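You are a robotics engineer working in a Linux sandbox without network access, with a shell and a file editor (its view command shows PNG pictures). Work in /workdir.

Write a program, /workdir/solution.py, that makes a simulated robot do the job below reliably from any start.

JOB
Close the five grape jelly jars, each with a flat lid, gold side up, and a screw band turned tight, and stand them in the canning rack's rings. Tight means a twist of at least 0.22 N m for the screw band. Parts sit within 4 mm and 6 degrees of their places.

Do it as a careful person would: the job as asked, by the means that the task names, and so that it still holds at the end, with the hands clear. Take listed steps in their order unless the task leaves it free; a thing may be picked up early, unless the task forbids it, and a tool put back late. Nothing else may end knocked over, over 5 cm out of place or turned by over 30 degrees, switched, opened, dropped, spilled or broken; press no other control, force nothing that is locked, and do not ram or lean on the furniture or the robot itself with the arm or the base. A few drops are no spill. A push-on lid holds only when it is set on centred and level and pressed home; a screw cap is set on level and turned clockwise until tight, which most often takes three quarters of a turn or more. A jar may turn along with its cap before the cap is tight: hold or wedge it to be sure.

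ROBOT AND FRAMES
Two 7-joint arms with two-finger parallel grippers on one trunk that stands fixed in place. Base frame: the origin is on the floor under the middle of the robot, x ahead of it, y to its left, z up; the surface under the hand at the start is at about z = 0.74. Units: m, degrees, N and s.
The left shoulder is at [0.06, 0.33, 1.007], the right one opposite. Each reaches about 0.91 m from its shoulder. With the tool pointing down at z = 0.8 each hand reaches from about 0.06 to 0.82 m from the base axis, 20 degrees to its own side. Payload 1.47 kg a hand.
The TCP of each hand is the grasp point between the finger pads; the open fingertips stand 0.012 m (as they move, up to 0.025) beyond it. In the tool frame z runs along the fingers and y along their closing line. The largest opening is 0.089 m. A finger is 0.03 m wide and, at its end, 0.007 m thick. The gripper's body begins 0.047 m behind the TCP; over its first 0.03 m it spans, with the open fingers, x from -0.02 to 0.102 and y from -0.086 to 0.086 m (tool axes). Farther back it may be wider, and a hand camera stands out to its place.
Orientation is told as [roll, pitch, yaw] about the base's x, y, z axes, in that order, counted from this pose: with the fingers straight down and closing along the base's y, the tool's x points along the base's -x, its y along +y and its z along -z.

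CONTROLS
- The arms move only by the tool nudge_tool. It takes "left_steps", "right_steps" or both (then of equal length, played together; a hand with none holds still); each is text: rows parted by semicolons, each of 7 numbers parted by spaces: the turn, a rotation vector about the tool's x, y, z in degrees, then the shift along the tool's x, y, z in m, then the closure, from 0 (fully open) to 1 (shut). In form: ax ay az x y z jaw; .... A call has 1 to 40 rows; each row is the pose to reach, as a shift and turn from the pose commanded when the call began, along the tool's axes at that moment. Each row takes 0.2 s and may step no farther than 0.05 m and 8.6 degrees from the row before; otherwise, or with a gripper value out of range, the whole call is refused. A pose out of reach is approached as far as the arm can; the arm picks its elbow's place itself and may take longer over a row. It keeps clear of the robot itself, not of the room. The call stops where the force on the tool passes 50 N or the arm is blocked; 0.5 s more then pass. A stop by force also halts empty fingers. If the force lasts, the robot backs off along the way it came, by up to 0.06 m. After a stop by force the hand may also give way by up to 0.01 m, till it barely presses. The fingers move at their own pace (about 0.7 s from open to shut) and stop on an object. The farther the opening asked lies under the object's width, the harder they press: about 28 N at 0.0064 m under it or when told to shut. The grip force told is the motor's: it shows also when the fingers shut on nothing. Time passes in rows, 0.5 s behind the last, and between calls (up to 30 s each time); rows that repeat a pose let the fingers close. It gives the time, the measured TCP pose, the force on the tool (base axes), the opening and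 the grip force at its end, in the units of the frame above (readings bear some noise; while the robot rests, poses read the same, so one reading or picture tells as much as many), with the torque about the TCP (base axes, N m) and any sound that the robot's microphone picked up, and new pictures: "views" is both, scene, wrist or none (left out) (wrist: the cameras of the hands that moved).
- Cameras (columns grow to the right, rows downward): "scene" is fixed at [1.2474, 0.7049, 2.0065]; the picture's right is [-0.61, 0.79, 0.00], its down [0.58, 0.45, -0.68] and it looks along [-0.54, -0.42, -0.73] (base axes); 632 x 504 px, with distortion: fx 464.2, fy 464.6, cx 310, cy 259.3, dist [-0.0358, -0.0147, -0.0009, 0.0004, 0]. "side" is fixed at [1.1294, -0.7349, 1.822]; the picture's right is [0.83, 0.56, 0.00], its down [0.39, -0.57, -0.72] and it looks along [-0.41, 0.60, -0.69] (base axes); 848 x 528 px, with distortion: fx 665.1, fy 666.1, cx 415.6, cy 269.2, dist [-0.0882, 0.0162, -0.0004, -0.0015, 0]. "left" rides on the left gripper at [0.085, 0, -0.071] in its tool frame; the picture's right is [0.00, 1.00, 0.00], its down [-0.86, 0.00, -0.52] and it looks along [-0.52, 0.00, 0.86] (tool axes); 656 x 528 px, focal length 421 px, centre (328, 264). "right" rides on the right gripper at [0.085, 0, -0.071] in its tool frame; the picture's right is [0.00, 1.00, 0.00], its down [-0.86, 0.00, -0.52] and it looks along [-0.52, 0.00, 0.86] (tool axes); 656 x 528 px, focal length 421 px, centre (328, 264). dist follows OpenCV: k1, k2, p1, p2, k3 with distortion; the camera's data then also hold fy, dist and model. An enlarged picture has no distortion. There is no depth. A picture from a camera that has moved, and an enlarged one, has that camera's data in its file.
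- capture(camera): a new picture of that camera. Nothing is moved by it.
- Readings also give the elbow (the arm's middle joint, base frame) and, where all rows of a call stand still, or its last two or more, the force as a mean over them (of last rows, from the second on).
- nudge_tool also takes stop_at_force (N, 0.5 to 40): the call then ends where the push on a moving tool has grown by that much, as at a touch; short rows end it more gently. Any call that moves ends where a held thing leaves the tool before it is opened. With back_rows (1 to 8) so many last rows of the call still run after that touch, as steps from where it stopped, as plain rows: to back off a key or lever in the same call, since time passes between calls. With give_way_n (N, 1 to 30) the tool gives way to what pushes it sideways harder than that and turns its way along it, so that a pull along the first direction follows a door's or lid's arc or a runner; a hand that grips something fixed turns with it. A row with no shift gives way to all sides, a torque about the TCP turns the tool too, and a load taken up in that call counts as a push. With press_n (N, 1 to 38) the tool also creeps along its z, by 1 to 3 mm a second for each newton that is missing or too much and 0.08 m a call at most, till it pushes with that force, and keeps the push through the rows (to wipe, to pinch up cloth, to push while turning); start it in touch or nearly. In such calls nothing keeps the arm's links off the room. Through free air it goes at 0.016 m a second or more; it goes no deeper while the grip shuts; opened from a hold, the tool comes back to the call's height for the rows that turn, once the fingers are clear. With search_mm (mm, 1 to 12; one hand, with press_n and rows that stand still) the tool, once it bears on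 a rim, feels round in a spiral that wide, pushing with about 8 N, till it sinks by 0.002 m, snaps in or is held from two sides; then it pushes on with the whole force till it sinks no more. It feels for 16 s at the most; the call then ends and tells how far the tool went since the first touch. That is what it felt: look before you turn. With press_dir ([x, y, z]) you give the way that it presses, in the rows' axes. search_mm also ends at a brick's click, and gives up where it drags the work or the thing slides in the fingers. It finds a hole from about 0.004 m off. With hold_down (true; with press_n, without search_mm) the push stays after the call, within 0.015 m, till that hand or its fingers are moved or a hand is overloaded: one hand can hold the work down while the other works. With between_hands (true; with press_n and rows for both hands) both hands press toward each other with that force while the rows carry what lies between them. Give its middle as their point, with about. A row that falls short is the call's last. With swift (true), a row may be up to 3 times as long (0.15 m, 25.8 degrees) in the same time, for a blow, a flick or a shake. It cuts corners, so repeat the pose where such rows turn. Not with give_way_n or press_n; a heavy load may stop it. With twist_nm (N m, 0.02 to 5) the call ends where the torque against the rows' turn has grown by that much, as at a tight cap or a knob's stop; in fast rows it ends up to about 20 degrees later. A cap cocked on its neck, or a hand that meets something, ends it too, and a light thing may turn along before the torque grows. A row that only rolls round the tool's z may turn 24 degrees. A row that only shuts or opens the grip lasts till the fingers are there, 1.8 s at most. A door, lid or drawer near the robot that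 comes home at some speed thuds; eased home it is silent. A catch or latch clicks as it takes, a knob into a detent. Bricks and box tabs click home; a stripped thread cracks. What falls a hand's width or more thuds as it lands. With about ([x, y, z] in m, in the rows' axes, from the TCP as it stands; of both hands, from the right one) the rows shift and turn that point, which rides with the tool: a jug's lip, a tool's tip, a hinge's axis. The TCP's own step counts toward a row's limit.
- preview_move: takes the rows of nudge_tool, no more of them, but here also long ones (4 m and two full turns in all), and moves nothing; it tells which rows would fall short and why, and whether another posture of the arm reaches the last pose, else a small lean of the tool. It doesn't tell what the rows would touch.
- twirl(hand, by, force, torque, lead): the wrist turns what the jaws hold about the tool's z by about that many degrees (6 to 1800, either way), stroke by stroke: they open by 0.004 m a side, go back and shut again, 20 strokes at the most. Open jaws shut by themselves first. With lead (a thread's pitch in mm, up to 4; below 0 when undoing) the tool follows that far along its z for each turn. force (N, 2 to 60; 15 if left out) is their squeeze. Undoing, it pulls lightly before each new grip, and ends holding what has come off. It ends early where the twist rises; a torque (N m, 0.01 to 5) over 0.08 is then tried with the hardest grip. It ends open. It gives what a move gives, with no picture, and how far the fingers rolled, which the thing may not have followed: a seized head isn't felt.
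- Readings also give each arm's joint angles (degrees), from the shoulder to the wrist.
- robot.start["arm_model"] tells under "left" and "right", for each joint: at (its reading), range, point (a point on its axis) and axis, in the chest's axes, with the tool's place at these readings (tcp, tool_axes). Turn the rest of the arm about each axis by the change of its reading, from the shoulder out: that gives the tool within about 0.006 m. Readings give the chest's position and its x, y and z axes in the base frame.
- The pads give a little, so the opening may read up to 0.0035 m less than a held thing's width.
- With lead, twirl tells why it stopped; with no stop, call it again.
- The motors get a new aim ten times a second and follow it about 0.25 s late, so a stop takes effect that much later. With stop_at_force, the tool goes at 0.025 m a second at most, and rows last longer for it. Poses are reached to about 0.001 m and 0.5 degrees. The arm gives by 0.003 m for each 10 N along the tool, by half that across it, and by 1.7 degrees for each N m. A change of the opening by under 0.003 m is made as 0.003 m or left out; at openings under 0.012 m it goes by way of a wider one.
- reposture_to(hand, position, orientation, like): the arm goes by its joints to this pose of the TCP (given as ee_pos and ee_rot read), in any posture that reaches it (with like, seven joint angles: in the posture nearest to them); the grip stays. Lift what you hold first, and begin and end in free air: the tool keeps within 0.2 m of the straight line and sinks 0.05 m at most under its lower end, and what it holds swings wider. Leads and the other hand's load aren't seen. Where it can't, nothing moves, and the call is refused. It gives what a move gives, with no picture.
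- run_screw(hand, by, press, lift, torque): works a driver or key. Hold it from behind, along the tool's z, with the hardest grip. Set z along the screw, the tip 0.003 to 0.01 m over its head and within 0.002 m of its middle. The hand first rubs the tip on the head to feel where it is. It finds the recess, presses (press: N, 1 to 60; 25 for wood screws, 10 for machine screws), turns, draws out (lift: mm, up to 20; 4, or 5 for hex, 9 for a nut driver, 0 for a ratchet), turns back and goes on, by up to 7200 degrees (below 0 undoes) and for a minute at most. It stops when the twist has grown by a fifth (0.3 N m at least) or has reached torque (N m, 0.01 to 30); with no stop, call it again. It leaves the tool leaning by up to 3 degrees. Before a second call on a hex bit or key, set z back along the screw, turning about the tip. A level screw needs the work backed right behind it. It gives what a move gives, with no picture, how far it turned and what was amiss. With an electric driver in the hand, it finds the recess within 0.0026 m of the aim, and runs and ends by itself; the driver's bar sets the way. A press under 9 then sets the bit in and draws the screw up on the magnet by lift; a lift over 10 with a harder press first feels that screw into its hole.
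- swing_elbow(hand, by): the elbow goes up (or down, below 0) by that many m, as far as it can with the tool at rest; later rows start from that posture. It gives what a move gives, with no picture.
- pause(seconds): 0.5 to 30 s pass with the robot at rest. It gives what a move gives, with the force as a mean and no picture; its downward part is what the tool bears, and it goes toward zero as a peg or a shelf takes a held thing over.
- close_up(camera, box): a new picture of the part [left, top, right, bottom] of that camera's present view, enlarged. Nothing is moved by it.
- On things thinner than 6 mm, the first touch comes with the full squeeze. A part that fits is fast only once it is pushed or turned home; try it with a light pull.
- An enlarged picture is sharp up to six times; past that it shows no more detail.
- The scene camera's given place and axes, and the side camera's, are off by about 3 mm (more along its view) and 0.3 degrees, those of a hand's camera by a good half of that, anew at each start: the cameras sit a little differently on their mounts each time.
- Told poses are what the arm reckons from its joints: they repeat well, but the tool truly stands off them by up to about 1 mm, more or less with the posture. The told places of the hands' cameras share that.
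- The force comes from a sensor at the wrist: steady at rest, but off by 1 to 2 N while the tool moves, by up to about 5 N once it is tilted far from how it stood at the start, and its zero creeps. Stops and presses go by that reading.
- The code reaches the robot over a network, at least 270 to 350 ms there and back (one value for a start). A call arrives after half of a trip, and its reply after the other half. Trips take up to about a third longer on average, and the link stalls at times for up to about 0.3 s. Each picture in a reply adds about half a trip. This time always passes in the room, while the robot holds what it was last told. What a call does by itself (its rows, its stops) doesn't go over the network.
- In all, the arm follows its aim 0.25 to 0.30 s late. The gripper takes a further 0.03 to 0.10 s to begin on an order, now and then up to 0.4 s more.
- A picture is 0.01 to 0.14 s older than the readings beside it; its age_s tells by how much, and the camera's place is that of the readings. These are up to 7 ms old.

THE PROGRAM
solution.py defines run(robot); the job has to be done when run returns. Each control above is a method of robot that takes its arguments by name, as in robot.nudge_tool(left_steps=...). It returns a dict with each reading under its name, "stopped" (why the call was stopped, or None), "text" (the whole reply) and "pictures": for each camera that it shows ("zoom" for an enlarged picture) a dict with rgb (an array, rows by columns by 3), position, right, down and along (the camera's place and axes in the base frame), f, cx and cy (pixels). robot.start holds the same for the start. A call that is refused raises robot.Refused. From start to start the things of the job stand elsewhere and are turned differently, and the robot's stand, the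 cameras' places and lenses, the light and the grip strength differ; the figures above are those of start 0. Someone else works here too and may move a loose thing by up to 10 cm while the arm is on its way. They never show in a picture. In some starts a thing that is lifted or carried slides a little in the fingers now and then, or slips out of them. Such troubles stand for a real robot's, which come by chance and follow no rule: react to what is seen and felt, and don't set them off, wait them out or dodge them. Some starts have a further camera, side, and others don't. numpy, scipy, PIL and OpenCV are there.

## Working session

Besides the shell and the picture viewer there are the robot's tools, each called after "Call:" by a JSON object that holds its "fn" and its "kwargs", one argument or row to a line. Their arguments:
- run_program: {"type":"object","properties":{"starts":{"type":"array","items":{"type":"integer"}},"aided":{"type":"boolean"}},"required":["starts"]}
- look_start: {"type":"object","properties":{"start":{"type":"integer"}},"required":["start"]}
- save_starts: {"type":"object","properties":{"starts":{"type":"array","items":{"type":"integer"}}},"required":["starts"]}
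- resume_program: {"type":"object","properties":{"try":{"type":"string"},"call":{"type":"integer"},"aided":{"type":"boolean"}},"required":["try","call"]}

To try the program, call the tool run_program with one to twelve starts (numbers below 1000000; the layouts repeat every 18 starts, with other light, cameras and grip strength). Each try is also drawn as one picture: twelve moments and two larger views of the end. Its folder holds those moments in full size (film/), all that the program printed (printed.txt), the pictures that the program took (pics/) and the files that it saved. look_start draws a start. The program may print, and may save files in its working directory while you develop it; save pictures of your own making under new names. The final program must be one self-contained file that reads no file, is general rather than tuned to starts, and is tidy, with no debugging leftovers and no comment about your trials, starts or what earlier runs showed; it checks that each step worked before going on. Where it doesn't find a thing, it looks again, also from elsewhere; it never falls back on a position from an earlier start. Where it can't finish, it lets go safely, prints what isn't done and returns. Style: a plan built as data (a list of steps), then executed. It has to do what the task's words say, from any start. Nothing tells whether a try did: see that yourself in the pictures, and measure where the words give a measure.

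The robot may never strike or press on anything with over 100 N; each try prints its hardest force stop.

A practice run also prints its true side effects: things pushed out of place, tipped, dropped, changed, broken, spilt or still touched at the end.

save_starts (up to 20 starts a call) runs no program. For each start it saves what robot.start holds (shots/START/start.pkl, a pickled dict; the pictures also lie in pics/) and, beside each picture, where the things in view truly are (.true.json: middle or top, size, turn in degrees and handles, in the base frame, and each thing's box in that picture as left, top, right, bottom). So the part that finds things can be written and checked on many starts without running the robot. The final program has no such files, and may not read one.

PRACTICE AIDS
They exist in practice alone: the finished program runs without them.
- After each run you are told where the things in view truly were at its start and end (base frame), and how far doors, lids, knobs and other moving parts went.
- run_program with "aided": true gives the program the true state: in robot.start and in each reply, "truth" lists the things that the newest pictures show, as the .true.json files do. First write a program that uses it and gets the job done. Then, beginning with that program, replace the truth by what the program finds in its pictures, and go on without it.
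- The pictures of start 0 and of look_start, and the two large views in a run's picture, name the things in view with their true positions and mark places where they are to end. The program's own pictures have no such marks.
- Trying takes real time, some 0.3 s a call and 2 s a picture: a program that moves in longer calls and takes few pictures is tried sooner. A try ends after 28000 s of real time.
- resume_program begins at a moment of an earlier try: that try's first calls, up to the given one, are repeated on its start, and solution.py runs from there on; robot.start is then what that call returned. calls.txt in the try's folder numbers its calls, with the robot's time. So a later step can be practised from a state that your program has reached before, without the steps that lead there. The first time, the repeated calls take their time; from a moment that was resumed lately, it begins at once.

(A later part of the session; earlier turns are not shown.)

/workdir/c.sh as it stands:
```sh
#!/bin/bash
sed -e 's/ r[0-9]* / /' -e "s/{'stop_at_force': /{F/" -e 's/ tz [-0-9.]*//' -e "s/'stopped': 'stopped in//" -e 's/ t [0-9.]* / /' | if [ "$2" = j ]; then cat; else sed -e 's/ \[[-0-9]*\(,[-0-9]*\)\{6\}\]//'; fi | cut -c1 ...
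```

Call:
{"fn": "run_program", "kwargs": {
  "starts": [0,1,2,3,5,6,8,9,10,13,14,16],
  "aided": true
}}

```text
start 0: the program ran to its end; ended at 954 s after 385 calls; force stops 0; side effects: none; picture: runs/029_start0/film.png
truly, at the start (base frame, m): canning rack middle [0.669, 0.177, 0.771], turned -92.0 degrees; grape jelly jar middle [0.499, 0.5, 0.796], turned 160.0 degrees; flat lid middle [0.67, -0.005, 0.758], turned -90.0 degrees; grape jelly jar middle [0.59, 0.371, 0.796], turned 11.0 degrees; flat lid middle [0.67, -0.095, 0.758], turned -90.0 degrees; grape jelly jar middle [0.61, 0.47, 0.796], turned -90.0 degrees; flat lid middle [0.67, -0.185, 0.758], turned -90.0 degrees; grape jelly jar middle [0.729, 0.579, 0.796], turned -150.0 degrees; flat lid middle [0.751, -0.05, 0.758], turned -90.0 degrees; grape jelly jar middle [0.688, 0.39, 0.796], turned -98.0 degrees; flat lid middle [0.751, -0.14, 0.758], turned -90.0 degrees; screw band middle [0.508, -0.005, 0.757], turned -90.0 degrees; screw band middle [0.508, -0.095, 0.757], turned -90.0 degrees; screw band middle [0.508, -0.185, 0.757], turned -90.0 degrees; screw band middle [0.588, -0.05, 0.757], turned -90.0 degrees; screw band middle [0.588, -0.18, 0.757], turned 177.0 degrees
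truly, at the end (base frame, m): canning rack middle [0.669, 0.177, 0.771], turned -92.0 degrees; grape jelly jar middle [0.499, 0.5, 0.796], turned 160.0 degrees; flat lid middle [0.744, 0.174, 0.841], turned -42.0 degrees; grape jelly jar middle [0.744, 0.174, 0.793], turned -24.0 degrees; flat lid middle [0.694, 0.248, 0.841], turned -54.0 degrees; grape jelly jar middle [0.61, 0.47, 0.796], turned -90.0 degrees; flat lid middle [0.67, -0.185, 0.758], turned -90.0 degrees; grape jelly jar middle [0.729, 0.579, 0.796], turned -150.0 degrees; flat lid middle [0.751, -0.05, 0.758], turned -90.0 degrees; grape jelly jar middle [0.694, 0.248, 0.793], turned 176.0 degrees; flat lid middle [0.751, -0.14, 0.758], turned -90.0 degrees; screw band middle [0.744, 0.174, 0.836], turned 68.0 degrees; screw band middle [0.508, -0.095, 0.757], turned -90.0 degrees; screw band middle [0.508, -0.185, 0.757], turned -90.0 degrees; screw band middle [0.694, 0.248, 0.836], turned -84.0 degrees; screw band middle [0.588, -0.18, 0.757], turned 177.0 degrees
Setback at "stand jar 1 in the rack": something slipped in the left hand
Setback at "stand jar 2 in the rack": something slipped in the left hand
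All five jars are closed tight and stand in the rack.
calls 385 clock 953.0 real 1562

start 1: the program ran to its end; ended at 827 s after 355 calls; force stops 0; side effects: none; picture: runs/029_start1/film.png
truly, at the start (base frame, m): canning rack middle [0.648, 0.135, 0.771], turned -10.0 degrees; grape jelly jar middle [0.451, 0.438, 0.796], turned 6.0 degrees; flat lid middle [0.62, -0.055, 0.758], turned -90.0 degrees; grape jelly jar middle [0.482, 0.34, 0.796], turned -81.0 degrees; flat lid middle [0.62, -0.145, 0.758], turned -90.0 degrees; grape jelly jar middle [0.56, 0.42, 0.796], turned -90.0 degrees; flat lid middle [0.62, -0.235, 0.758], turned -90.0 degrees; grape jelly jar middle [0.63, 0.518, 0.796], turned -27.0 degrees; flat lid middle [0.701, -0.1, 0.758], turned -90.0 degrees; grape jelly jar middle [0.622, 0.325, 0.796], turned 69.0 degrees; flat lid middle [0.701, -0.19, 0.758], turned -90.0 degrees; screw band middle [0.458, -0.055, 0.757], turned -90.0 degrees; screw band middle [0.458, -0.145, 0.757], turned -90.0 degrees; screw band middle [0.458, -0.235, 0.757], turned -90.0 degrees; screw band middle [0.538, -0.1, 0.757], turned -90.0 degrees; screw band middle [0.538, -0.19, 0.757], turned -90.0 degrees
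truly, at the end (base frame, m): canning rack middle [0.648, 0.135, 0.771], turned -10.0 degrees; grape jelly jar middle [0.451, 0.438, 0.796], turned 6.0 degrees; flat lid middle [0.722, 0.144, 0.841], turned -45.0 degrees; grape jelly jar middle [0.722, 0.144, 0.793], turned -92.0 degrees; flat lid middle [0.681, 0.067, 0.841], turned 54.0 degrees; grape jelly jar middle [0.56, 0.42, 0.796], turned -90.0 degrees; flat lid middle [0.62, -0.236, 0.758], turned -90.0 degrees; grape jelly jar middle [0.63, 0.518, 0.796], turned -27.0 degrees; flat lid middle [0.701, -0.101, 0.758], turned -90.0 degrees; grape jelly jar middle [0.682, 0.067, 0.793], turned 118.0 degrees; flat lid middle [0.701, -0.191, 0.758], turned -90.0 degrees; screw band middle [0.722, 0.144, 0.836], turned -95.0 degrees; screw band middle [0.458, -0.146, 0.757], turned -90.0 degrees; screw band middle [0.458, -0.236, 0.757], turned -90.0 degrees; screw band middle [0.682, 0.067, 0.836], turned 22.0 degrees; screw band middle [0.538, -0.191, 0.757], turned -90.0 degrees
Setback at "stand jar 1 in the rack": something slipped in the left hand
Setback at "stand jar 2 in the rack": something slipped in the left hand
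All five jars are closed tight and stand in the rack.
calls 355 clock 826.3 real 1339

start 2: the program ran to its end; ended at 1183 s after 531 calls; force stops 0; side effects: jl lid1 on the floor; jl band3 on the floor; jl jar4 on the floor; picture: runs/029_start2/film.png
truly, at the start (base frame, m): canning rack middle [0.629, 0.041, 0.771], turned 84.0 degrees; grape jelly jar middle [0.497, 0.416, 0.796], turned 73.0 degrees; flat lid middle [0.62, -0.153, 0.758], turned -89.0 degrees; grape jelly jar middle [0.467, 0.249, 0.796], turned 88.0 degrees; flat lid middle [0.621, -0.243, 0.758], turned -89.0 degrees; grape jelly jar middle [0.56, 0.32, 0.796], turned -90.0 degrees; flat lid middle [0.622, -0.333, 0.758], turned -89.0 degrees; grape jelly jar middle [0.672, 0.425, 0.796], turned 160.0 degrees; flat lid middle [0.701, -0.198, 0.758], turned -89.0 degrees; grape jelly jar middle [0.638, 0.24, 0.796], turned -98.0 degrees; flat lid middle [0.702, -0.288, 0.758], turned -89.0 degrees; screw band middle [0.458, -0.155, 0.757], turned -89.0 degrees; screw band middle [0.459, -0.245, 0.757], turned -89.0 degrees; screw band middle [0.46, -0.335, 0.757], turned -89.0 degrees; screw band middle [0.538, -0.199, 0.757], turned -89.0 degrees; screw band middle [0.539, -0.289, 0.757], turned -89.0 degrees
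truly, at the end (base frame, m): canning rack middle [0.629, 0.041, 0.771], turned 84.0 degrees; grape jelly jar middle [0.497, 0.416, 0.796], turned 73.0 degrees; flat lid middle [0.686, -0.011, 0.841], turned -52.0 degrees; grape jelly jar middle [0.686, -0.011, 0.793], turned 73.0 degrees; flat lid middle [0.395, 0.556, 0.032], turned -83.0 degrees; grape jelly jar middle [0.56, 0.32, 0.796], turned -90.0 degrees; flat lid middle [0.622, -0.333, 0.758], turned -89.0 degrees; grape jelly jar middle [0.672, 0.425, 0.796], turned 160.0 degrees; flat lid middle [0.701, -0.198, 0.758], turned -89.0 degrees; grape jelly jar middle [0.347, 0.555, 0.031], turned -90.0 degrees; flat lid middle [0.702, -0.288, 0.758], turned -89.0 degrees; screw band middle [0.686, -0.011, 0.836], turned 50.0 degrees; screw band middle [0.459, -0.245, 0.757], turned -89.0 degrees; screw band middle [0.46, -0.335, 0.757], turned -89.0 degrees; screw band middle [0.39, 0.556, 0.032], turned -88.0 degrees; screw band middle [0.539, -0.289, 0.757], turned -89.0 degrees
Setback at "stand jar 1 in the rack": something slipped in the left hand
Setback at "stand jar 2 in the rack": something slipped in the left hand
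Setback at "stand jar 2 in the rack": the closed jar is not to be seen
Setback at "stand jar 2 in the rack": the closed jar is not to be seen
Setback at "stand jar 2 in the rack": the closed jar is not to be seen
Setback at "stand jar 2 in the rack": the closed jar is not to be seen
Setback at "stand jar 2 in the rack": the closed jar is not to be seen
Setback at "stand jar 2 in the rack": the closed jar is not to be seen
Setback at "stand jar 2 in the rack": the closed jar is not to be seen
Not done: stand jar 2 in the rack; take the hands clear
calls 531 clock 1182.2 real 1865

start 3: the program ran to its end; ended at 1061 s after 450 calls; force stops 0; side effects: none; picture: runs/029_start3/film.png
truly, at the start (base frame, m): canning rack middle [0.661, 0.201, 0.771], turned 4.0 degrees; grape jelly jar middle [0.609, 0.573, 0.796], turned -51.0 degrees; flat lid middle [0.67, -0.005, 0.758], turned -90.0 degrees; grape jelly jar middle [0.532, 0.39, 0.796], turned -81.0 degrees; flat lid middle [0.67, -0.095, 0.758], turned -90.0 degrees; grape jelly jar middle [0.61, 0.47, 0.796], turned -90.0 degrees; flat lid middle [0.67, -0.185, 0.758], turned -90.0 degrees; grape jelly jar middle [0.73, 0.482, 0.796], turned -14.0 degrees; flat lid middle [0.751, -0.05, 0.758], turned -90.0 degrees; grape jelly jar middle [0.709, 0.384, 0.796], turned -115.0 degrees; flat lid middle [0.751, -0.14, 0.758], turned -90.0 degrees; screw band middle [0.508, -0.005, 0.757], turned -90.0 degrees; screw band middle [0.508, -0.095, 0.757], turned -90.0 degrees; screw band middle [0.508, -0.185, 0.757], turned -90.0 degrees; screw band middle [0.588, -0.05, 0.757], turned -90.0 degrees; screw band middle [0.588, -0.14, 0.757], turned -90.0 degrees
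truly, at the end (base frame, m): canning rack middle [0.661, 0.201, 0.771], turned 4.0 degrees; grape jelly jar middle [0.609, 0.573, 0.796], turned -51.0 degrees; flat lid middle [0.731, 0.228, 0.841], turned -56.0 degrees; grape jelly jar middle [0.73, 0.228, 0.793], turned -113.0 degrees; flat lid middle [0.655, 0.275, 0.841], turned 4.0 degrees; grape jelly jar middle [0.61, 0.47, 0.796], turned -90.0 degrees; flat lid middle [0.67, -0.185, 0.758], turned -90.0 degrees; grape jelly jar middle [0.73, 0.482, 0.796], turned -14.0 degrees; flat lid middle [0.751, -0.05, 0.758], turned -90.0 degrees; grape jelly jar middle [0.656, 0.275, 0.793], turned -125.0 degrees; flat lid middle [0.751, -0.14, 0.758], turned -90.0 degrees; screw band middle [0.73, 0.228, 0.836], turned -159.0 degrees; screw band middle [0.508, -0.095, 0.757], turned -90.0 degrees; screw band middle [0.508, -0.185, 0.757], turned -90.0 degrees; screw band middle [0.656, 0.275, 0.836], turned -18.0 degrees; screw band middle [0.588, -0.14, 0.757], turned -90.0 degrees
Setback at "tighten the band of jar 1": the jar is not to be seen as it was left
Setback at "tighten the band of jar 1": the band had to come off again
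Setback at "tighten the band of jar 1": the jar has to go back to the work place
Setback at "stand jar 2 in the rack": a part is not where it was seen
All five jars are closed tight and stand in the rack.
calls 450 clock 1060.4 real 1772

start 5: the program ran to its end; ended at 833 s after 346 calls; force stops 0; side effects: none; picture: runs/029_start5/film.png
truly, at the start (base frame, m): canning rack middle [0.683, 0.189, 0.771], turned -91.0 degrees; grape jelly jar middle [0.608, 0.572, 0.796], turned 0.0 degrees; flat lid middle [0.67, -0.005, 0.758], turned -90.0 degrees; grape jelly jar middle [0.558, 0.375, 0.796], turned 143.0 degrees; flat lid middle [0.67, -0.095, 0.758], turned -90.0 degrees; grape jelly jar middle [0.602, 0.471, 0.796], turned -90.0 degrees; flat lid middle [0.67, -0.185, 0.758], turned -90.0 degrees; grape jelly jar middle [0.72, 0.551, 0.796], turned 125.0 degrees; flat lid middle [0.751, -0.05, 0.758], turned -90.0 degrees; grape jelly jar middle [0.696, 0.427, 0.796], turned 2.0 degrees; flat lid middle [0.751, -0.14, 0.758], turned -90.0 degrees; screw band middle [0.508, -0.005, 0.757], turned -90.0 degrees; screw band middle [0.508, -0.095, 0.757], turned -90.0 degrees; screw band middle [0.508, -0.185, 0.757], turned -90.0 degrees; screw band middle [0.588, -0.05, 0.757], turned -90.0 degrees; screw band middle [0.588, -0.14, 0.757], turned -90.0 degrees
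truly, at the end (base frame, m): canning rack middle [0.683, 0.189, 0.771], turned -91.0 degrees; grape jelly jar middle [0.608, 0.572, 0.796], turned 0.0 degrees; flat lid middle [0.759, 0.187, 0.841], turned -46.0 degrees; grape jelly jar middle [0.759, 0.187, 0.793], turned 124.0 degrees; flat lid middle [0.706, 0.259, 0.841], turned -25.0 degrees; grape jelly jar middle [0.707, 0.259, 0.793], turned -174.0 degrees; flat lid middle [0.67, -0.185, 0.758], turned -90.0 degrees; grape jelly jar middle [0.72, 0.551, 0.796], turned 125.0 degrees; flat lid middle [0.751, -0.05, 0.758], turned -90.0 degrees; grape jelly jar middle [0.696, 0.427, 0.796], turned 2.0 degrees; flat lid middle [0.751, -0.14, 0.758], turned -90.0 degrees; screw band middle [0.759, 0.187, 0.836], turned 55.0 degrees; screw band middle [0.508, -0.095, 0.757], turned -90.0 degrees; screw band middle [0.508, -0.185, 0.757], turned -90.0 degrees; screw band middle [0.707, 0.259, 0.836], turned -74.0 degrees; screw band middle [0.588, -0.14, 0.757], turned -90.0 degrees
Setback at "stand jar 1 in the rack": something slipped in the left hand
Setback at "stand jar 2 in the rack": something slipped in the left hand
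All five jars are closed tight and stand in the rack.
calls 346 clock 832.0 real 1338

start 6: the program ran to its end; ended at 889 s after 382 calls; force stops 0; side effects: none; picture: runs/029_start6/film.png
truly, at the start (base frame, m): canning rack middle [0.627, 0.188, 0.771], turned -91.0 degrees; grape jelly jar middle [0.458, 0.497, 0.796], turned -15.0 degrees; flat lid middle [0.62, -0.005, 0.758], turned -90.0 degrees; grape jelly jar middle [0.496, 0.371, 0.796], turned -111.0 degrees; flat lid middle [0.62, -0.095, 0.758], turned -90.0 degrees; grape jelly jar middle [0.56, 0.47, 0.796], turned -90.0 degrees; flat lid middle [0.62, -0.185, 0.758], turned -90.0 degrees; grape jelly jar middle [0.699, 0.574, 0.793], turned -52.0 degrees; flat lid middle [0.701, -0.05, 0.758], turned -90.0 degrees; grape jelly jar middle [0.642, 0.379, 0.796], turned -102.0 degrees; flat lid middle [0.701, -0.14, 0.758], turned -90.0 degrees; screw band middle [0.458, -0.005, 0.757], turned -90.0 degrees; screw band middle [0.458, -0.095, 0.757], turned -90.0 degrees; screw band middle [0.458, -0.185, 0.757], turned -90.0 degrees; screw band middle [0.538, -0.05, 0.757], turned -90.0 degrees; screw band middle [0.538, -0.14, 0.757], turned -90.0 degrees
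truly, at the end (base frame, m): canning rack middle [0.633, 0.189, 0.771], turned -90.0 degrees; grape jelly jar middle [0.458, 0.497, 0.796], turned -15.0 degrees; flat lid middle [0.709, 0.189, 0.841], turned -16.0 degrees; grape jelly jar middle [0.708, 0.189, 0.793], turned -136.0 degrees; flat lid middle [0.655, 0.261, 0.841], turned -63.0 degrees; grape jelly jar middle [0.56, 0.47, 0.796], turned -90.0 degrees; flat lid middle [0.62, -0.185, 0.758], turned -90.0 degrees; grape jelly jar middle [0.699, 0.573, 0.793], turned -52.0 degrees; flat lid middle [0.701, -0.05, 0.758], turned -90.0 degrees; grape jelly jar middle [0.655, 0.262, 0.793], turned 143.0 degrees; flat lid middle [0.701, -0.14, 0.758], turned -90.0 degrees; screw band middle [0.708, 0.189, 0.836], turned -113.0 degrees; screw band middle [0.458, -0.095, 0.757], turned -90.0 degrees; screw band middle [0.458, -0.185, 0.757], turned -90.0 degrees; screw band middle [0.655, 0.262, 0.836], turned -83.0 degrees; screw band middle [0.538, -0.14, 0.757], turned -90.0 degrees
Setback at "stand jar 1 in the rack": something slipped in the left hand
Setback at "stand jar 1 in the rack": the left hand was stopped: stopped in row 23 (left hand): the force on the tool changed by as much as was asked; the commanded pose now lies on the row's line, as far along as the tool got
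Setback at "stand jar 2 in the rack": something slipped in the left hand
All five jars are closed tight and stand in the rack.
calls 382 clock 888.2 real 1388

start 8: the program ran to its end; ended at 1012 s after 431 calls; force stops 0; side effects: jl lid0 on the floor; jl band0 on the floor; jl jar1 on the floor; picture: runs/029_start8/film.png
truly, at the start (base frame, m): canning rack middle [0.593, 0.098, 0.771], turned -89.0 degrees; grape jelly jar middle [0.458, 0.424, 0.796], turned -135.0 degrees; flat lid middle [0.62, -0.105, 0.758], turned -90.0 degrees; grape jelly jar middle [0.475, 0.302, 0.796], turned 42.0 degrees; flat lid middle [0.62, -0.195, 0.758], turned -90.0 degrees; grape jelly jar middle [0.574, 0.375, 0.796], turned -92.0 degrees; flat lid middle [0.62, -0.285, 0.758], turned -90.0 degrees; grape jelly jar middle [0.654, 0.474, 0.796], turned -96.0 degrees; flat lid middle [0.701, -0.15, 0.758], turned -90.0 degrees; grape jelly jar middle [0.649, 0.292, 0.796], turned -100.0 degrees; flat lid middle [0.701, -0.24, 0.758], turned -90.0 degrees; screw band middle [0.458, -0.105, 0.757], turned -90.0 degrees; screw band middle [0.458, -0.195, 0.757], turned -90.0 degrees; screw band middle [0.458, -0.285, 0.757], turned -90.0 degrees; screw band middle [0.538, -0.15, 0.757], turned -90.0 degrees; screw band middle [0.542, -0.307, 0.757], turned -6.0 degrees
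truly, at the end (base frame, m): canning rack middle [0.593, 0.098, 0.771], turned -89.0 degrees; grape jelly jar middle [0.458, 0.424, 0.796], turned -135.0 degrees; flat lid middle [0.557, 0.176, 0.032], turned 57.0 degrees; grape jelly jar middle [0.518, 0.204, 0.032], turned -128.0 degrees; flat lid middle [0.62, -0.195, 0.758], turned -90.0 degrees; grape jelly jar middle [0.574, 0.375, 0.796], turned -92.0 degrees; flat lid middle [0.62, -0.285, 0.758], turned -90.0 degrees; grape jelly jar middle [0.654, 0.474, 0.796], turned -96.0 degrees; flat lid middle [0.701, -0.15, 0.758], turned -90.0 degrees; grape jelly jar middle [0.649, 0.292, 0.796], turned -100.0 degrees; flat lid middle [0.701, -0.24, 0.758], turned -90.0 degrees; screw band middle [0.554, 0.18, 0.032], turned -125.0 degrees; screw band middle [0.458, -0.195, 0.757], turned -90.0 degrees; screw band middle [0.458, -0.285, 0.757], turned -90.0 degrees; screw band middle [0.538, -0.15, 0.757], turned -90.0 degrees; screw band middle [0.542, -0.307, 0.757], turned -6.0 degrees
Setback at "stand jar 1 in the rack": something slipped in the left hand
Setback at "stand jar 1 in the rack": the closed jar is not to be seen
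Setback at "stand jar 1 in the rack": the closed jar is not to be seen
Setback at "stand jar 1 in the rack": the closed jar is not to be seen
Setback at "stand jar 1 in the rack": the closed jar is not to be seen
Setback at "stand jar 1 in the rack": the closed jar is not to be seen
Setback at "stand jar 1 in the rack": the closed jar is not to be seen
Setback at "stand jar 1 in the rack": the closed jar is not to be seen
Not done: stand jar 1 in the rack; bring jar 2 to the work place; lay a lid on jar 2; centre the lid of jar 2; set a band on jar 2; tighten the band of jar 2; stand jar 2 in the rack; take the hands clear
calls 431 clock 1011.5 real 1405

start 9: the program ran to its end; ended at 1386 s after 602 calls; force stops 0; side effects: jl lid1 on the floor; jl band3 on the floor; jl jar2 broken; picture: runs/029_start9/film.png
truly, at the start (base frame, m): canning rack middle [0.716, 0.23, 0.771], turned -89.0 degrees; grape jelly jar middle [0.578, 0.616, 0.796], turned -105.0 degrees; flat lid middle [0.72, 0.045, 0.758], turned -90.0 degrees; grape jelly jar middle [0.562, 0.441, 0.796], turned 165.0 degrees; flat lid middle [0.72, -0.045, 0.758], turned -90.0 degrees; grape jelly jar middle [0.654, 0.535, 0.796], turned -91.0 degrees; flat lid middle [0.72, -0.135, 0.758], turned -90.0 degrees; grape jelly jar middle [0.872, 0.603, 0.788], turned 57.0 degrees; flat lid middle [0.801, 0.0, 0.758], turned -90.0 degrees; grape jelly jar middle [0.746, 0.513, 0.796], turned -2.0 degrees; flat lid middle [0.801, -0.09, 0.758], turned -90.0 degrees; screw band middle [0.547, 0.091, 0.755], turned 9.0 degrees; screw band middle [0.558, -0.045, 0.757], turned -90.0 degrees; screw band middle [0.558, -0.135, 0.757], turned -90.0 degrees; screw band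 middle [0.638, 0.0, 0.757], turned -90.0 degrees; screw band middle [0.638, -0.09, 0.757], turned -90.0 degrees
truly, at the end (base frame, m): canning rack middle [0.718, 0.23, 0.771], turned -88.0 degrees; grape jelly jar middle [0.578, 0.616, 0.796], turned -105.0 degrees; flat lid middle [0.793, 0.231, 0.841], turned 33.0 degrees; grape jelly jar middle [0.794, 0.23, 0.793], turned -106.0 degrees; flat lid middle [0.608, 0.123, 0.002], turned -1.0 degrees; grape jelly jar middle [8.43, 11.647, -59.963], turned 21.0 degrees; flat lid middle [0.72, -0.135, 0.758], turned -90.0 degrees; grape jelly jar middle [0.872, 0.603, 0.788], turned 57.0 degrees; flat lid middle [0.801, 0.0, 0.758], turned -90.0 degrees; grape jelly jar middle [0.746, 0.513, 0.796], turned -2.0 degrees; flat lid middle [0.801, -0.09, 0.758], turned -90.0 degrees; screw band middle [0.794, 0.23, 0.836], turned 99.0 degrees; screw band middle [0.558, -0.045, 0.757], turned -90.0 degrees; screw band middle [0.558, -0.135, 0.757], turned -90.0 degrees; screw band middle [0.615, 0.103, 0.011], turned -95.0 degrees; screw band middle [0.638, -0.09, 0.757], turned -90.0 degrees
Setback at "stand jar 1 in the rack": something slipped in the left hand
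Setback at "stand jar 1 in the rack": the fallen jar had to be laid at the work place first
Setback at "stand jar 2 in the rack": something slipped in the left hand
Setback at "stand jar 2 in the rack": the closed jar is not to be seen
Setback at "stand jar 2 in the rack": the closed jar is not to be seen
Setback at "stand jar 2 in the rack": the closed jar is not to be seen
Setback at "stand jar 2 in the rack": the closed jar is not to be seen
Setback at "stand jar 2 in the rack": the closed jar is not to be seen
Setback at "stand jar 2 in the rack": the closed jar is not to be seen
Setback at "stand jar 2 in the rack": the closed jar is not to be seen
Not done: stand jar 2 in the rack; take the hands clear
calls 602 clock 1385.6 real 2257

start 10: the program ran to its end; ended at 1403 s after 498 calls; force stops 0; side effects: none; picture: runs/029_start10/film.png
truly, at the start (base frame, m): canning rack middle [0.688, 0.134, 0.771], turned 85.0 degrees; grape jelly jar middle [0.502, 0.411, 0.796], turned 158.0 degrees; flat lid middle [0.67, -0.055, 0.758], turned -90.0 degrees; grape jelly jar middle [0.605, 0.382, 0.796], turned 68.0 degrees; flat lid middle [0.67, -0.145, 0.758], turned -90.0 degrees; grape jelly jar middle [0.638, 0.477, 0.796], turned -101.0 degrees; flat lid middle [0.67, -0.235, 0.758], turned -90.0 degrees; grape jelly jar middle [0.742, 0.49, 0.796], turned -61.0 degrees; flat lid middle [0.751, -0.1, 0.758], turned -90.0 degrees; grape jelly jar middle [0.7, 0.384, 0.796], turned -109.0 degrees; flat lid middle [0.751, -0.19, 0.758], turned -90.0 degrees; screw band middle [0.508, -0.055, 0.757], turned -90.0 degrees; screw band middle [0.508, -0.145, 0.757], turned -90.0 degrees; screw band middle [0.508, -0.235, 0.757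], turned -90.0 degrees; screw band middle [0.588, -0.1, 0.757], turned -90.0 degrees; screw band middle [0.588, -0.19, 0.757], turned -90.0 degrees
truly, at the end (base frame, m): canning rack middle [0.688, 0.122, 0.771], turned 90.0 degrees; grape jelly jar middle [0.502, 0.411, 0.796], turned 158.0 degrees; flat lid middle [0.668, 0.122, 0.828], turned -78.0 degrees; grape jelly jar middle [0.631, 0.122, 0.798], turned 2.0 degrees; flat lid middle [0.67, -0.145, 0.758], turned -90.0 degrees; grape jelly jar middle [0.638, 0.477, 0.796], turned -101.0 degrees; flat lid middle [0.67, -0.235, 0.758], turned -90.0 degrees; grape jelly jar middle [0.742, 0.49, 0.796], turned -61.0 degrees; flat lid middle [0.751, -0.1, 0.758], turned -90.0 degrees; grape jelly jar middle [0.7, 0.384, 0.796], turned -109.0 degrees; flat lid middle [0.751, -0.19, 0.758], turned -90.0 degrees; screw band middle [0.664, 0.122, 0.826], turned 42.0 degrees; screw band middle [0.508, -0.145, 0.757], turned -90.0 degrees; screw band middle [0.508, -0.235, 0.757], turned -90.0 degrees; screw band middle [0.588, -0.1, 0.757], turned -90.0 degrees; screw band middle [0.588, -0.19, 0.757], turned -90.0 degrees
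Setback at "stand jar 1 in the rack": something slipped in the left hand
Setback at "stand jar 1 in the rack": the left fingers did not close on their part
Setback at "stand jar 1 in the rack": the fingers came down on something
Setback at "stand jar 1 in the rack": the left fingers did not close on their part
Setback at "stand jar 1 in the rack": the fingers came down on something
Setback at "stand jar 1 in the rack": the left fingers did not close on their part
Setback at "stand jar 1 in the rack": the fingers came down on something
Setback at "stand jar 1 in the rack": the fingers came down on something
Not done: stand jar 1 in the rack; bring jar 2 to the work place; lay a lid on jar 2; centre the lid of jar 2; set a band on jar 2; tighten the band of jar 2; stand jar 2 in the rack; take the hands clear
calls 498 clock 1402.0 real 2139

start 13: the program ran to its end; ended at 871 s after 359 calls; force stops 0; side effects: none; picture: runs/029_start13/film.png
truly, at the start (base frame, m): canning rack middle [0.733, 0.235, 0.771], turned -9.0 degrees; grape jelly jar middle [0.54, 0.62, 0.796], turned -114.0 degrees; flat lid middle [0.67, 0.045, 0.758], turned -90.0 degrees; grape jelly jar middle [0.524, 0.439, 0.796], turned 58.0 degrees; flat lid middle [0.67, -0.045, 0.758], turned -90.0 degrees; grape jelly jar middle [0.603, 0.528, 0.796], turned -100.0 degrees; flat lid middle [0.67, -0.135, 0.758], turned -90.0 degrees; grape jelly jar middle [0.727, 0.588, 0.796], turned 167.0 degrees; flat lid middle [0.751, 0.0, 0.758], turned -90.0 degrees; grape jelly jar middle [0.689, 0.462, 0.796], turned 135.0 degrees; flat lid middle [0.751, -0.09, 0.758], turned -90.0 degrees; screw band middle [0.53, 0.11, 0.753], turned 93.0 degrees; screw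 band middle [0.508, -0.045, 0.757], turned -90.0 degrees; screw band middle [0.517, -0.183, 0.755], turned -113.0 degrees; screw band middle [0.588, 0.0, 0.757], turned -90.0 degrees; screw band middle [0.588, -0.09, 0.757], turned -90.0 degrees
truly, at the end (base frame, m): canning rack middle [0.733, 0.235, 0.771], turned -9.0 degrees; grape jelly jar middle [0.54, 0.62, 0.796], turned -114.0 degrees; flat lid middle [0.807, 0.247, 0.841], turned -52.0 degrees; grape jelly jar middle [0.807, 0.247, 0.793], turned 33.0 degrees; flat lid middle [0.743, 0.308, 0.841], turned -69.0 degrees; grape jelly jar middle [0.603, 0.528, 0.796], turned -100.0 degrees; flat lid middle [0.67, -0.135, 0.758], turned -90.0 degrees; grape jelly jar middle [0.727, 0.588, 0.796], turned 167.0 degrees; flat lid middle [0.751, 0.0, 0.758], turned -90.0 degrees; grape jelly jar middle [0.743, 0.308, 0.793], turned 64.0 degrees; flat lid middle [0.751, -0.09, 0.758], turned -90.0 degrees; screw band middle [0.807, 0.247, 0.836], turned 118.0 degrees; screw band middle [0.508, -0.045, 0.757], turned -90.0 degrees; screw band middle [0.517, -0.183, 0.755], turned -113.0 degrees; screw band middle [0.743, 0.308, 0.836], turned -99.0 degrees; screw band middle [0.588, -0.09, 0.757], turned -90.0 degrees
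Setback at "stand jar 1 in the rack": something slipped in the left hand
Setback at "stand jar 2 in the rack": something slipped in the left hand
All five jars are closed tight and stand in the rack.
calls 359 clock 870.1 real 1446

start 14: the program ran to its end; ended at 1745 s after 662 calls; force stops 0; side effects: none; picture: runs/029_start14/film.png
truly, at the start (base frame, m): canning rack middle [0.603, 0.148, 0.771], turned -96.0 degrees; grape jelly jar middle [0.508, 0.51, 0.796], turned 160.0 degrees; flat lid middle [0.67, -0.055, 0.758], turned -90.0 degrees; grape jelly jar middle [0.527, 0.363, 0.796], turned -86.0 degrees; flat lid middle [0.67, -0.145, 0.758], turned -90.0 degrees; grape jelly jar middle [0.611, 0.437, 0.796], turned -95.0 degrees; flat lid middle [0.67, -0.235, 0.758], turned -90.0 degrees; grape jelly jar middle [0.696, 0.51, 0.796], turned -75.0 degrees; flat lid middle [0.751, -0.1, 0.758], turned -90.0 degrees; grape jelly jar middle [0.616, 0.333, 0.796], turned 179.0 degrees; flat lid middle [0.751, -0.19, 0.758], turned -90.0 degrees; screw band middle [0.508, -0.055, 0.757], turned -90.0 degrees; screw band middle [0.508, -0.145, 0.757], turned -90.0 degrees; screw band middle [0.508, -0.235, 0.757], turned -90.0 degrees; screw band middle [0.588, -0.1, 0.757], turned -90.0 degrees; screw band middle [0.588, -0.19, 0.757], turned -90.0 degrees
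truly, at the end (base frame, m): canning rack middle [0.603, 0.148, 0.771], turned -96.0 degrees; grape jelly jar middle [0.508, 0.51, 0.796], turned 160.0 degrees; flat lid middle [0.632, 0.217, 0.841], turned -35.0 degrees; grape jelly jar middle [0.754, 0.022, 0.772], turned -109.0 degrees; flat lid middle [0.799, 0.005, 0.772], turned -104.0 degrees; grape jelly jar middle [0.611, 0.437, 0.796], turned -95.0 degrees; flat lid middle [0.67, -0.235, 0.758], turned -90.0 degrees; grape jelly jar middle [0.696, 0.51, 0.796], turned -75.0 degrees; flat lid middle [0.751, -0.1, 0.758], turned -90.0 degrees; grape jelly jar middle [0.632, 0.218, 0.793], turned -145.0 degrees; flat lid middle [0.751, -0.19, 0.758], turned -90.0 degrees; screw band middle [0.632, 0.218, 0.836], turned 24.0 degrees; screw band middle [0.508, -0.145, 0.757], turned -90.0 degrees; screw band middle [0.508, -0.235, 0.757], turned -90.0 degrees; screw band middle [0.794, 0.007, 0.772], turned -104.0 degrees; screw band middle [0.588, -0.19, 0.757], turned -90.0 degrees
Setback at "stand jar 1 in the rack": something slipped in the left hand
Setback at "stand jar 2 in the rack": something slipped in the left hand
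Setback at "stand jar 2 in the rack": the left fingers did not close on their part
Setback at "stand jar 2 in the rack": the left fingers did not close on their part
Setback at "stand jar 2 in the rack": the left fingers did not close on their part
Setback at "stand jar 2 in the rack": the left fingers did not close on their part
Setback at "stand jar 2 in the rack": the left fingers did not close on their part
Setback at "stand jar 2 in the rack": the left fingers did not close on their part
Setback at "stand jar 2 in the rack": the left fingers did not close on their part
Not done: stand jar 2 in the rack; take the hands clear
calls 662 clock 1744.4 real 2838

start 16: the program ran to its end; ended at 867 s after 361 calls; force stops 0; side effects: none; picture: runs/029_start16/film.png
truly, at the start (base frame, m): canning rack middle [0.605, 0.175, 0.771], turned -91.0 degrees; grape jelly jar middle [0.482, 0.55, 0.796], turned -104.0 degrees; flat lid middle [0.62, -0.005, 0.758], turned -90.0 degrees; grape jelly jar middle [0.482, 0.39, 0.796], turned -81.0 degrees; flat lid middle [0.62, -0.095, 0.758], turned -90.0 degrees; grape jelly jar middle [0.56, 0.47, 0.796], turned -90.0 degrees; flat lid middle [0.62, -0.185, 0.758], turned -90.0 degrees; grape jelly jar middle [0.638, 0.55, 0.796], turned -70.0 degrees; flat lid middle [0.701, -0.05, 0.758], turned -90.0 degrees; grape jelly jar middle [0.66, 0.373, 0.796], turned 150.0 degrees; flat lid middle [0.701, -0.14, 0.758], turned -90.0 degrees; screw band middle [0.458, -0.005, 0.757], turned -90.0 degrees; screw band middle [0.458, -0.095, 0.757], turned -90.0 degrees; screw band middle [0.502, -0.222, 0.757], turned -173.0 degrees; screw band middle [0.538, -0.05, 0.757], turned -90.0 degrees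; screw band middle [0.538, -0.14, 0.757], turned -90.0 degrees
truly, at the end (base frame, m): canning rack middle [0.605, 0.175, 0.771], turned -91.0 degrees; grape jelly jar middle [0.482, 0.55, 0.796], turned -104.0 degrees; flat lid middle [0.679, 0.172, 0.841], turned -45.0 degrees; grape jelly jar middle [0.679, 0.173, 0.793], turned -106.0 degrees; flat lid middle [0.629, 0.246, 0.841], turned -81.0 degrees; grape jelly jar middle [0.56, 0.47, 0.796], turned -90.0 degrees; flat lid middle [0.62, -0.185, 0.758], turned -90.0 degrees; grape jelly jar middle [0.638, 0.55, 0.796], turned -70.0 degrees; flat lid middle [0.701, -0.05, 0.758], turned -90.0 degrees; grape jelly jar middle [0.628, 0.246, 0.793], turned 61.0 degrees; flat lid middle [0.701, -0.14, 0.758], turned -90.0 degrees; screw band middle [0.679, 0.173, 0.836], turned 65.0 degrees; screw band middle [0.458, -0.095, 0.757], turned -90.0 degrees; screw band middle [0.502, -0.222, 0.757], turned -173.0 degrees; screw band middle [0.628, 0.246, 0.836], turned -102.0 degrees; screw band middle [0.538, -0.14, 0.757], turned -90.0 degrees
Setback at "stand jar 1 in the rack": something slipped in the left hand
Setback at "stand jar 2 in the rack": something slipped in the left hand
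All five jars are closed tight and stand in the rack.
calls 361 clock 865.9 real 1460
```

```bash
cd /workdir; for s in 0 1 2 5 6 8 9 10 13 14 16; do echo "=== $s"; grep -E -A0 "TRUTH|FAULT (loosen)" runs/029_start$s/log.txt | sed -e "s/(' lid', \[[^]]*\], [0-9]*)//; s/('band', \[[^]]*\], [0-9]*)//" | cut -c1-140 | paste - - | head -4; done
```

```text
=== 0
   FAULT loosen in row 3 of 18	--
   TRUTH after loosening [, (' jar', [0.495, 0.121, 0.788], 0), ]	--
   FAULT loosen in row 6 of 19	--
   TRUTH after loosening [, (' jar', [0.485, 0.156, 0.772], 89), ]	
=== 1
   FAULT loosen in row 8 of 29	--
   TRUTH after loosening [, (' jar', [0.522, 0.026, 0.788], 1), ]	--
   FAULT loosen in row 9 of 24	--
   TRUTH after loosening [, (' jar', [0.502, 0.008, 0.791], 6), ]	
=== 2
   FAULT loosen in row 4 of 17	--
   TRUTH after loosening [, (' jar', [0.475, 0.08, 0.788], 0), ]	--
   FAULT loosen in row 7 of 16	--
   TRUTH after loosening [, (' jar', [0.343, 0.369, 0.032], 89), ]	
=== 5
   FAULT loosen in row 6 of 19	--
   TRUTH after loosening [, (' jar', [0.543, 0.132, 0.788], 0), ]	--
   FAULT loosen in row 12 of 20	--
   TRUTH after loosening []	
=== 6
   FAULT loosen in row 5 of 17	--
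   TRUTH after loosening [, (' jar', [0.429, 0.131, 0.772], 89), (' jar', [0.699, 0.574, 0.793], 15), ]	--
   FAULT loosen in row 4 of 18	--
   TRUTH after loosening [, (' jar', [0.699, 0.573, 0.793], 15), (' jar', [0.479, 0.131, 0.788], 0), ]	
=== 8
   FAULT loosen in row 6 of 17	--
   TRUTH after loosening [, (' jar', [0.455, 0.116, 0.032], 89), ]	
=== 9
   FAULT loosen in row 7 of 18	--
   TRUTH after loosening [, (' jar', [0.51, 0.194, 0.772], 89), ]	--
   FAULT loosen in row 5 of 19	--
   TRUTH after loosening [, (' jar', [8.43, 11.647, -59.963], 39), ]	
=== 10
   FAULT loosen in row 9 of 18	--
   TRUTH after loosening [, (' jar', [0.629, 0.135, 0.797], 59), ]	
=== 13
   FAULT loosen in row 10 of 32	--
   TRUTH after loosening []	--
   FAULT loosen in row 19 of 28	--
   TRUTH after loosening []	
=== 14
   FAULT loosen in row 10 of 18	--
   TRUTH after loosening []	--
   FAULT loosen in row 19 of 24	--
   TRUTH after loosening [(' jar', [0.754, 0.021, 0.772], 89), , ]	
=== 16
   FAULT loosen in row 11 of 17	--
   TRUTH after loosening []	--
   FAULT loosen in row 7 of 18	--
   TRUTH after loosening [, (' jar', [0.448, 0.211, 0.772], 89), ]	
```

```bash
cd /workdir && for s in 18 21 29; do echo "== $s"; grep -B4 -A3 -m1 "slipped" runs/024_start$s/log.txt | ./c.sh 200; done
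```

```text
== 18
416 nudge l 1  [0.4834,0.1177,0.8313] [0.0,-0.1,153.0] [0.8,-0.2,0.1] w 0.0648 27.8 
417 nudge l 12  [0.4829,0.1178,0.8459] [0.0,-0.2,153.0] [0.1,0.0,-4.2] w 0.0648 28.1 
418 nudge l 17 {F3.2} [0.4836,0.1178,0.8673] [-0.1,0.0,153.0] [0.0,0.0,0.0] w 0.0648 0.1 { row 2 (left hand): the force on the tool changed by as much as was asked; the commanded pose now li', ' (left
419 nudge l 1  [0.4835,0.118,0.8669] [-0.1,-0.1,153.0] [0.1,-0.1,0.2] w 0.0 21.7 
!!!! TROUBLE 419 something slipped in the left hand
== RECOVER call 419 stage 5
420 nudge l 1  [0.4835,0.118,0.8669] [-0.1,-0.1,153.0] [0.1,0.1,0.1] w 0.014 0.1 
421 nudge l 8  [0.4822,0.1178,0.97] [-0.1,-0.1,153.0] [0.0,-0.2,0.0] w 0.014 0.1 
== 21
154 nudge l 1  [0.486,0.1192,0.8322] [0.1,0.2,153.8] [-0.8,0.3,0.1] w 0.0648 26.5 
155 nudge l 12  [0.4854,0.1197,0.8474] [0.1,0.2,153.8] [-0.5,0.2,-4.2] w 0.0648 27.2 
156 nudge l 29 {F3.2} [0.5211,0.0914,0.8546] [0.2,0.3,155.3] [-1.0,-1.2,0.2] w 0.0651 0.7 { row 4 (left hand): the force on the tool changed by as much as was asked; the commanded pose now li', ' (lef
157 nudge l 1  [0.5213,0.0917,0.8549] [0.3,0.3,155.4] [-1.1,-2.0,1.7] w 0.0648 26.9 
!!!! TROUBLE 157 something slipped in the left hand
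== RECOVER call 157 stage 5
158 nudge l 12  [0.5217,0.0919,0.8685] [0.0,0.0,155.4] [-0.4,0.3,-4.3] w 0.0648 26.8 
159 nudge l 6 {F3.2} [0.4844,0.121,0.8905] [0.0,0.1,153.9] [-0.4,0.2,-4.0] w 0.0648 26.9 
== 29
660 nudge l 1  [0.5365,0.1109,0.8311] [0.1,0.1,155.2] [-0.7,1.3,3.7] w 0.0648 28.1 
661 nudge l 12  [0.5362,0.1112,0.8457] [0.1,0.1,155.2] [0.3,0.4,-4.1] w 0.0648 28.1 
662 nudge l 10 {F3.2} [0.5614,0.1079,0.8791] [0.2,0.0,149.3] [0.2,0.2,-0.4] w 0.0648 0.1 { row 4 (left hand): the force on the tool changed by as much as was asked; the commanded pose now li', ' (left
663 nudge l 1  [0.5614,0.1077,0.8791] [0.2,0.0,149.3] [0.2,0.1,-0.2] w 0.0 22.4 
!!!! TROUBLE 663 something slipped in the left hand
== RECOVER call 663 stage 5
664 nudge l 1  [0.5614,0.1077,0.8791] [0.2,0.0,149.3] [0.3,0.1,-0.2] w 0.014 0.0 
665 nudge l 7  [0.5606,0.1078,0.9701] [0.2,0.1,149.3] [0.2,0.2,-0.2] w 0.014 0.1 
```

```bash
cd /workdir && for s in 10 14; do echo "== $s"; grep -B7 -m3 -E "TROUBLE.*(did not close|came down)" runs/029_start$s/log.txt | ./c.sh 170 | tail -26; done; for s in 25 27; do echo "== $s"; grep -B3 -m1 "slipped" runs/024_start$s/log.txt | ./c.sh 150;  grep -A40 -m1 "slipped" runs/024_start$s/log.txt | grep -E "survey|fit" | head -4 | cut -c1-200; done
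```

```text
== 10
   fit 201 band [0.581  0.1323 0.8038] tilt 73.6 score 0.25 moved [  6.2   5.6 -15.4] ERR [-76.9   3.3 -17.6] 59
   fit 201 band [0.5668 0.1275 0.7739] tilt 121.4 score 0.48 moved [-1.  -4.7  9.7] ERR [-92.   -3.1 -40.7] 59
202 nudge l 6  [0.4412,0.0996,0.9701] [16.9,58.0,-144.4] [-0.6,-0.4,-0.6] w 0.0888 0.2 
203 repos l 1  [0.4202,0.4302,1.0201] [0.1,9.9,180.0] [0.2,-0.4,-0.1] w 0.0888 0.1 
204 nudge l 14  [0.5931,0.1284,0.8395] [3.2,51.4,177.2] [-0.2,-0.5,-0.4] w 0.0776 0.0 
205 nudge l 9 {F6} [0.5925,0.1262,0.8036] [2.8,51.4,176.9] [-0.6,2.0,1.8] w 0.0784 1.9 
206 nudge l 1  [0.5919,0.1255,0.8028] [3.3,51.5,177.0] [-0.1,0.3,-0.4] w 0.0592 27.9 
!!!! TROUBLE 206 the left fingers did not close on their part
--
   fit 253 band [0.5842 0.1267 0.7942] tilt 82.1 score 0.28 moved [17.2 -5.3 -1.8] ERR [-66.4   1.7 -34.9] 46
   fit 253 band [0.58   0.1271 0.8021] tilt 79.9 score 0.25 moved [  7.6  -4.  -17.1] ERR [-70.7   2.3 -27.4] 46
   fit 253 band [0.5923 0.1223 0.7751] tilt 86.8 score 0.29 moved [ 3.1 -3.8 -4.8] ERR [-58.3  -1.8 -53.3] 46
254 nudge l 4  [0.4893,0.1837,0.9703] [-35.6,12.8,56.5] [0.3,-0.7,-0.1] w 0.0888 0.1 
255 repos l 1  [0.4202,0.4308,1.0202] [0.0,10.0,179.8] [0.0,-0.5,-0.2] w 0.0888 0.1 
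256 nudge l 15  [0.6103,0.1274,0.8445] [5.7,39.9,-153.4] [-0.3,-0.4,-0.4] w 0.0776 0.0 
257 nudge l 14 {F6} [0.6102,0.1252,0.8118] [5.8,39.8,-153.6] [-0.7,-1.3,-0.4] w 0.0776 0.1 { row 9 (left hand): the force on the tool changed by as much as was asked; the
!!!! TROUBLE 257 the fingers came down on something
--
   fit 303 band [0.5817 0.1322 0.8016] tilt 75.4 score 0.27 moved [  9.8  -5.5 -17.7] ERR [-70.2   3.9 -27.5] 48
   fit 303 band [0.5886 0.1312 0.7798] tilt 87.4 score 0.29 moved [ 0.7 -0.4 -0.8] ERR [-63.1   2.7 -47.6] 48
304 nudge l 4  [0.4896,0.1961,0.9699] [-36.4,15.0,56.0] [0.2,-0.8,-0.1] w 0.0888 0.0 
305 repos l 1  [0.4197,0.4306,1.0201] [-0.1,10.1,180.0] [-0.1,-0.5,0.0] w 0.0888 0.0 
306 nudge l 15  [0.6139,0.1288,0.8412] [1.5,19.8,-163.1] [0.0,-0.7,0.0] w 0.0776 0.1 
307 nudge l 13 {F6} [0.6142,0.1285,0.7845] [1.1,20.0,-162.8] [0.2,-0.5,2.1] w 0.0776 0.1 
308 nudge l 1  [0.6139,0.1288,0.7843] [1.0,20.0,-163.1] [-1.1,1.0,3.1] w 0.0748 26.9 
!!!! TROUBLE 308 the left fingers did not close on their part
== 14
   fit 357 band [0.6997 0.0401 0.8071] tilt 63.7 score 0.32 moved [ -1.1  -3.1 -12.2] ERR [-86.   32.8  31.3] 89
   fit 357 band [0.7092 0.0378 0.775 ] tilt 91.0 score 0.39 moved [-0.  -0.1 -0.1] ERR [-75.9  29.7   3.2] 89
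358 nudge l 6  [0.5798,0.0881,0.9694] [-5.0,60.1,152.2] [0.8,0.9,0.0] w 0.0888 0.0 
359 repos l 1  [0.42,0.4302,1.0202] [0.0,10.1,-179.9] [0.7,0.9,-0.1] w 0.0888 0.2 
360 nudge l 18  [0.7434,0.0201,0.843] [-2.6,40.1,165.7] [0.4,0.9,0.0] w 0.0776 0.1 
361 nudge l 14 {F6} [0.7458,0.0242,0.7809] [-3.1,39.7,165.4] [0.4,1.0,0.2] w 0.0776 0.1 
362 nudge l 1  [0.746,0.0237,0.7817] [-2.8,39.9,165.9] [2.0,-1.1,2.3] w 0.0672 27.0 
!!!! TROUBLE 362 the left fingers did not close on their part
--
   fit 407 band [0.7027 0.0416 0.8043] tilt 61.5 score 0.3 moved [  3.2  -2.7 -14.9] ERR [-84.4  31.5  28.3] 89
   fit 407 band [0.7082 0.0388 0.7767] tilt 90.8 score 0.41 moved [-0.5  0.2  0.6] ERR [-77.8  28.8   4.8] 89
408 nudge l 6  [0.5794,0.0876,0.9696] [-6.0,60.2,151.4] [0.8,1.2,0.1] w 0.0883 0.1 
409 repos l 1  [0.4194,0.4296,1.021] [0.1,10.1,-179.9] [0.8,1.1,-0.1] w 0.0883 0.0 
410 nudge l 18  [0.7436,0.0212,0.8416] [-4.0,40.0,165.8] [0.7,1.3,0.2] w 0.0776 0.0 
411 nudge l 14 {F6} [0.7454,0.0246,0.7813] [-3.7,39.6,166.0] [1.4,1.1,0.4] w 0.0776 0.0 
412 nudge l 1  [0.7452,0.024,0.7812] [-3.6,39.6,166.0] [0.8,1.0,0.1] w 0.0675 26.3 
!!!! TROUBLE 412 the left fingers did not close on their part
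--
   fit 451 band [0.702  0.0412 0.8048] tilt 63.3 score 0.32 moved [  1.7  -2.3 -14.5] ERR [-84.9  32.4  29. ] 89
   fit 451 band [0.7085 0.0385 0.7763] tilt 90.6 score 0.4 moved [-1.3  0.4  2.2] ERR [-77.5  29.4   4.4] 89
452 nudge l 6  [0.579,0.0861,0.9701] [-6.2,60.1,151.3] [0.8,1.5,-0.1] w 0.0888 0.1 
453 repos l 1  [0.42,0.4304,1.0198] [0.0,10.1,-179.9] [0.8,1.3,-0.4] w 0.0888 0.1 
454 nudge l 18  [0.744,0.0207,0.8431] [-3.3,39.9,165.7] [0.8,1.5,0.1] w 0.0781 0.1 
455 nudge l 14 {F6} [0.7451,0.0236,0.781] [-3.3,39.9,166.2] [0.7,1.4,0.1] w 0.0781 0.0 
456 nudge l 1  [0.7451,0.0238,0.7809] [-3.3,39.9,166.2] [0.8,1.3,0.1] w 0.0675 26.6 
!!!! TROUBLE 456 the left fingers did not close on their part
== 25
584 nudge 12  [0.7507,-0.2409,0.7896] [0.3,10.0,-172.9] [0.2,-0.1,1.3] w 0.0588 19.0 r6 
585 nudge 28  [0.5115,0.0,0.7994] [0.6,10.2,-101.5] [0.3,0.0,1.7] w 0.0564 0.2 r8 { row 19 (right hand): the held thing left the tool; the commanded p
586 nudge 1  [0.5115,0.0001,0.7995] [0.5,10.3,-101.6] [0.2,-0.1,1.4] w 0.0564 0.1 r1 
!!!! TROUBLE 586 something slipped in the right hand
   fit 597 band [0.4813 0.1204 0.8285] tilt 2.2 score 0.51 moved [ -0.7   0.4 -18. ]
   fit 597 lid [0.4811 0.1213 0.833 ] tilt 1.0 score 0.39 moved [-0.9  1.3 -3. ]
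   fit 597 jar [0.4825 0.12   0.8362] tilt 0.5 score 0.74 moved [0.5 0.  0.2]
   survey 602 ('lid', [(521, -29)]) ('band', [(507, -285)])
== 27
605 nudge 12  [0.7997,-0.0907,0.7902] [0.0,20.3,-162.0] [0.2,-0.1,-0.9] w 0.0597 16.7 r6 
606 nudge 23  [0.6502,0.0064,0.7861] [-0.1,19.9,-121.3] [0.3,0.1,-0.8] w 0.0549 0.0 r5 { row 11 (right hand): the held thing left the tool; the comman
607 nudge 1  [0.6502,0.0065,0.7862] [-0.1,19.9,-121.4] [0.4,0.3,-0.4] w 0.0549 0.2 r1 
!!!! TROUBLE 607 something slipped in the right hand
   fit 618 band [0.5308 0.1542 0.8288] tilt 5.6 score 0.53 moved [ -1.2   1.2 -17.7]
   fit 618 lid [0.5283 0.1526 0.8186] tilt 2.8 score 0.55 moved [ -3.7  -0.4 -17.4]
   fit 618 jar [0.5322 0.1527 0.8365] tilt 0.3 score 0.68 moved [ 0.2 -0.3  0.5]
   survey 623 ('lid', [(675, -34)]) ('band', [(557, -134)])
```

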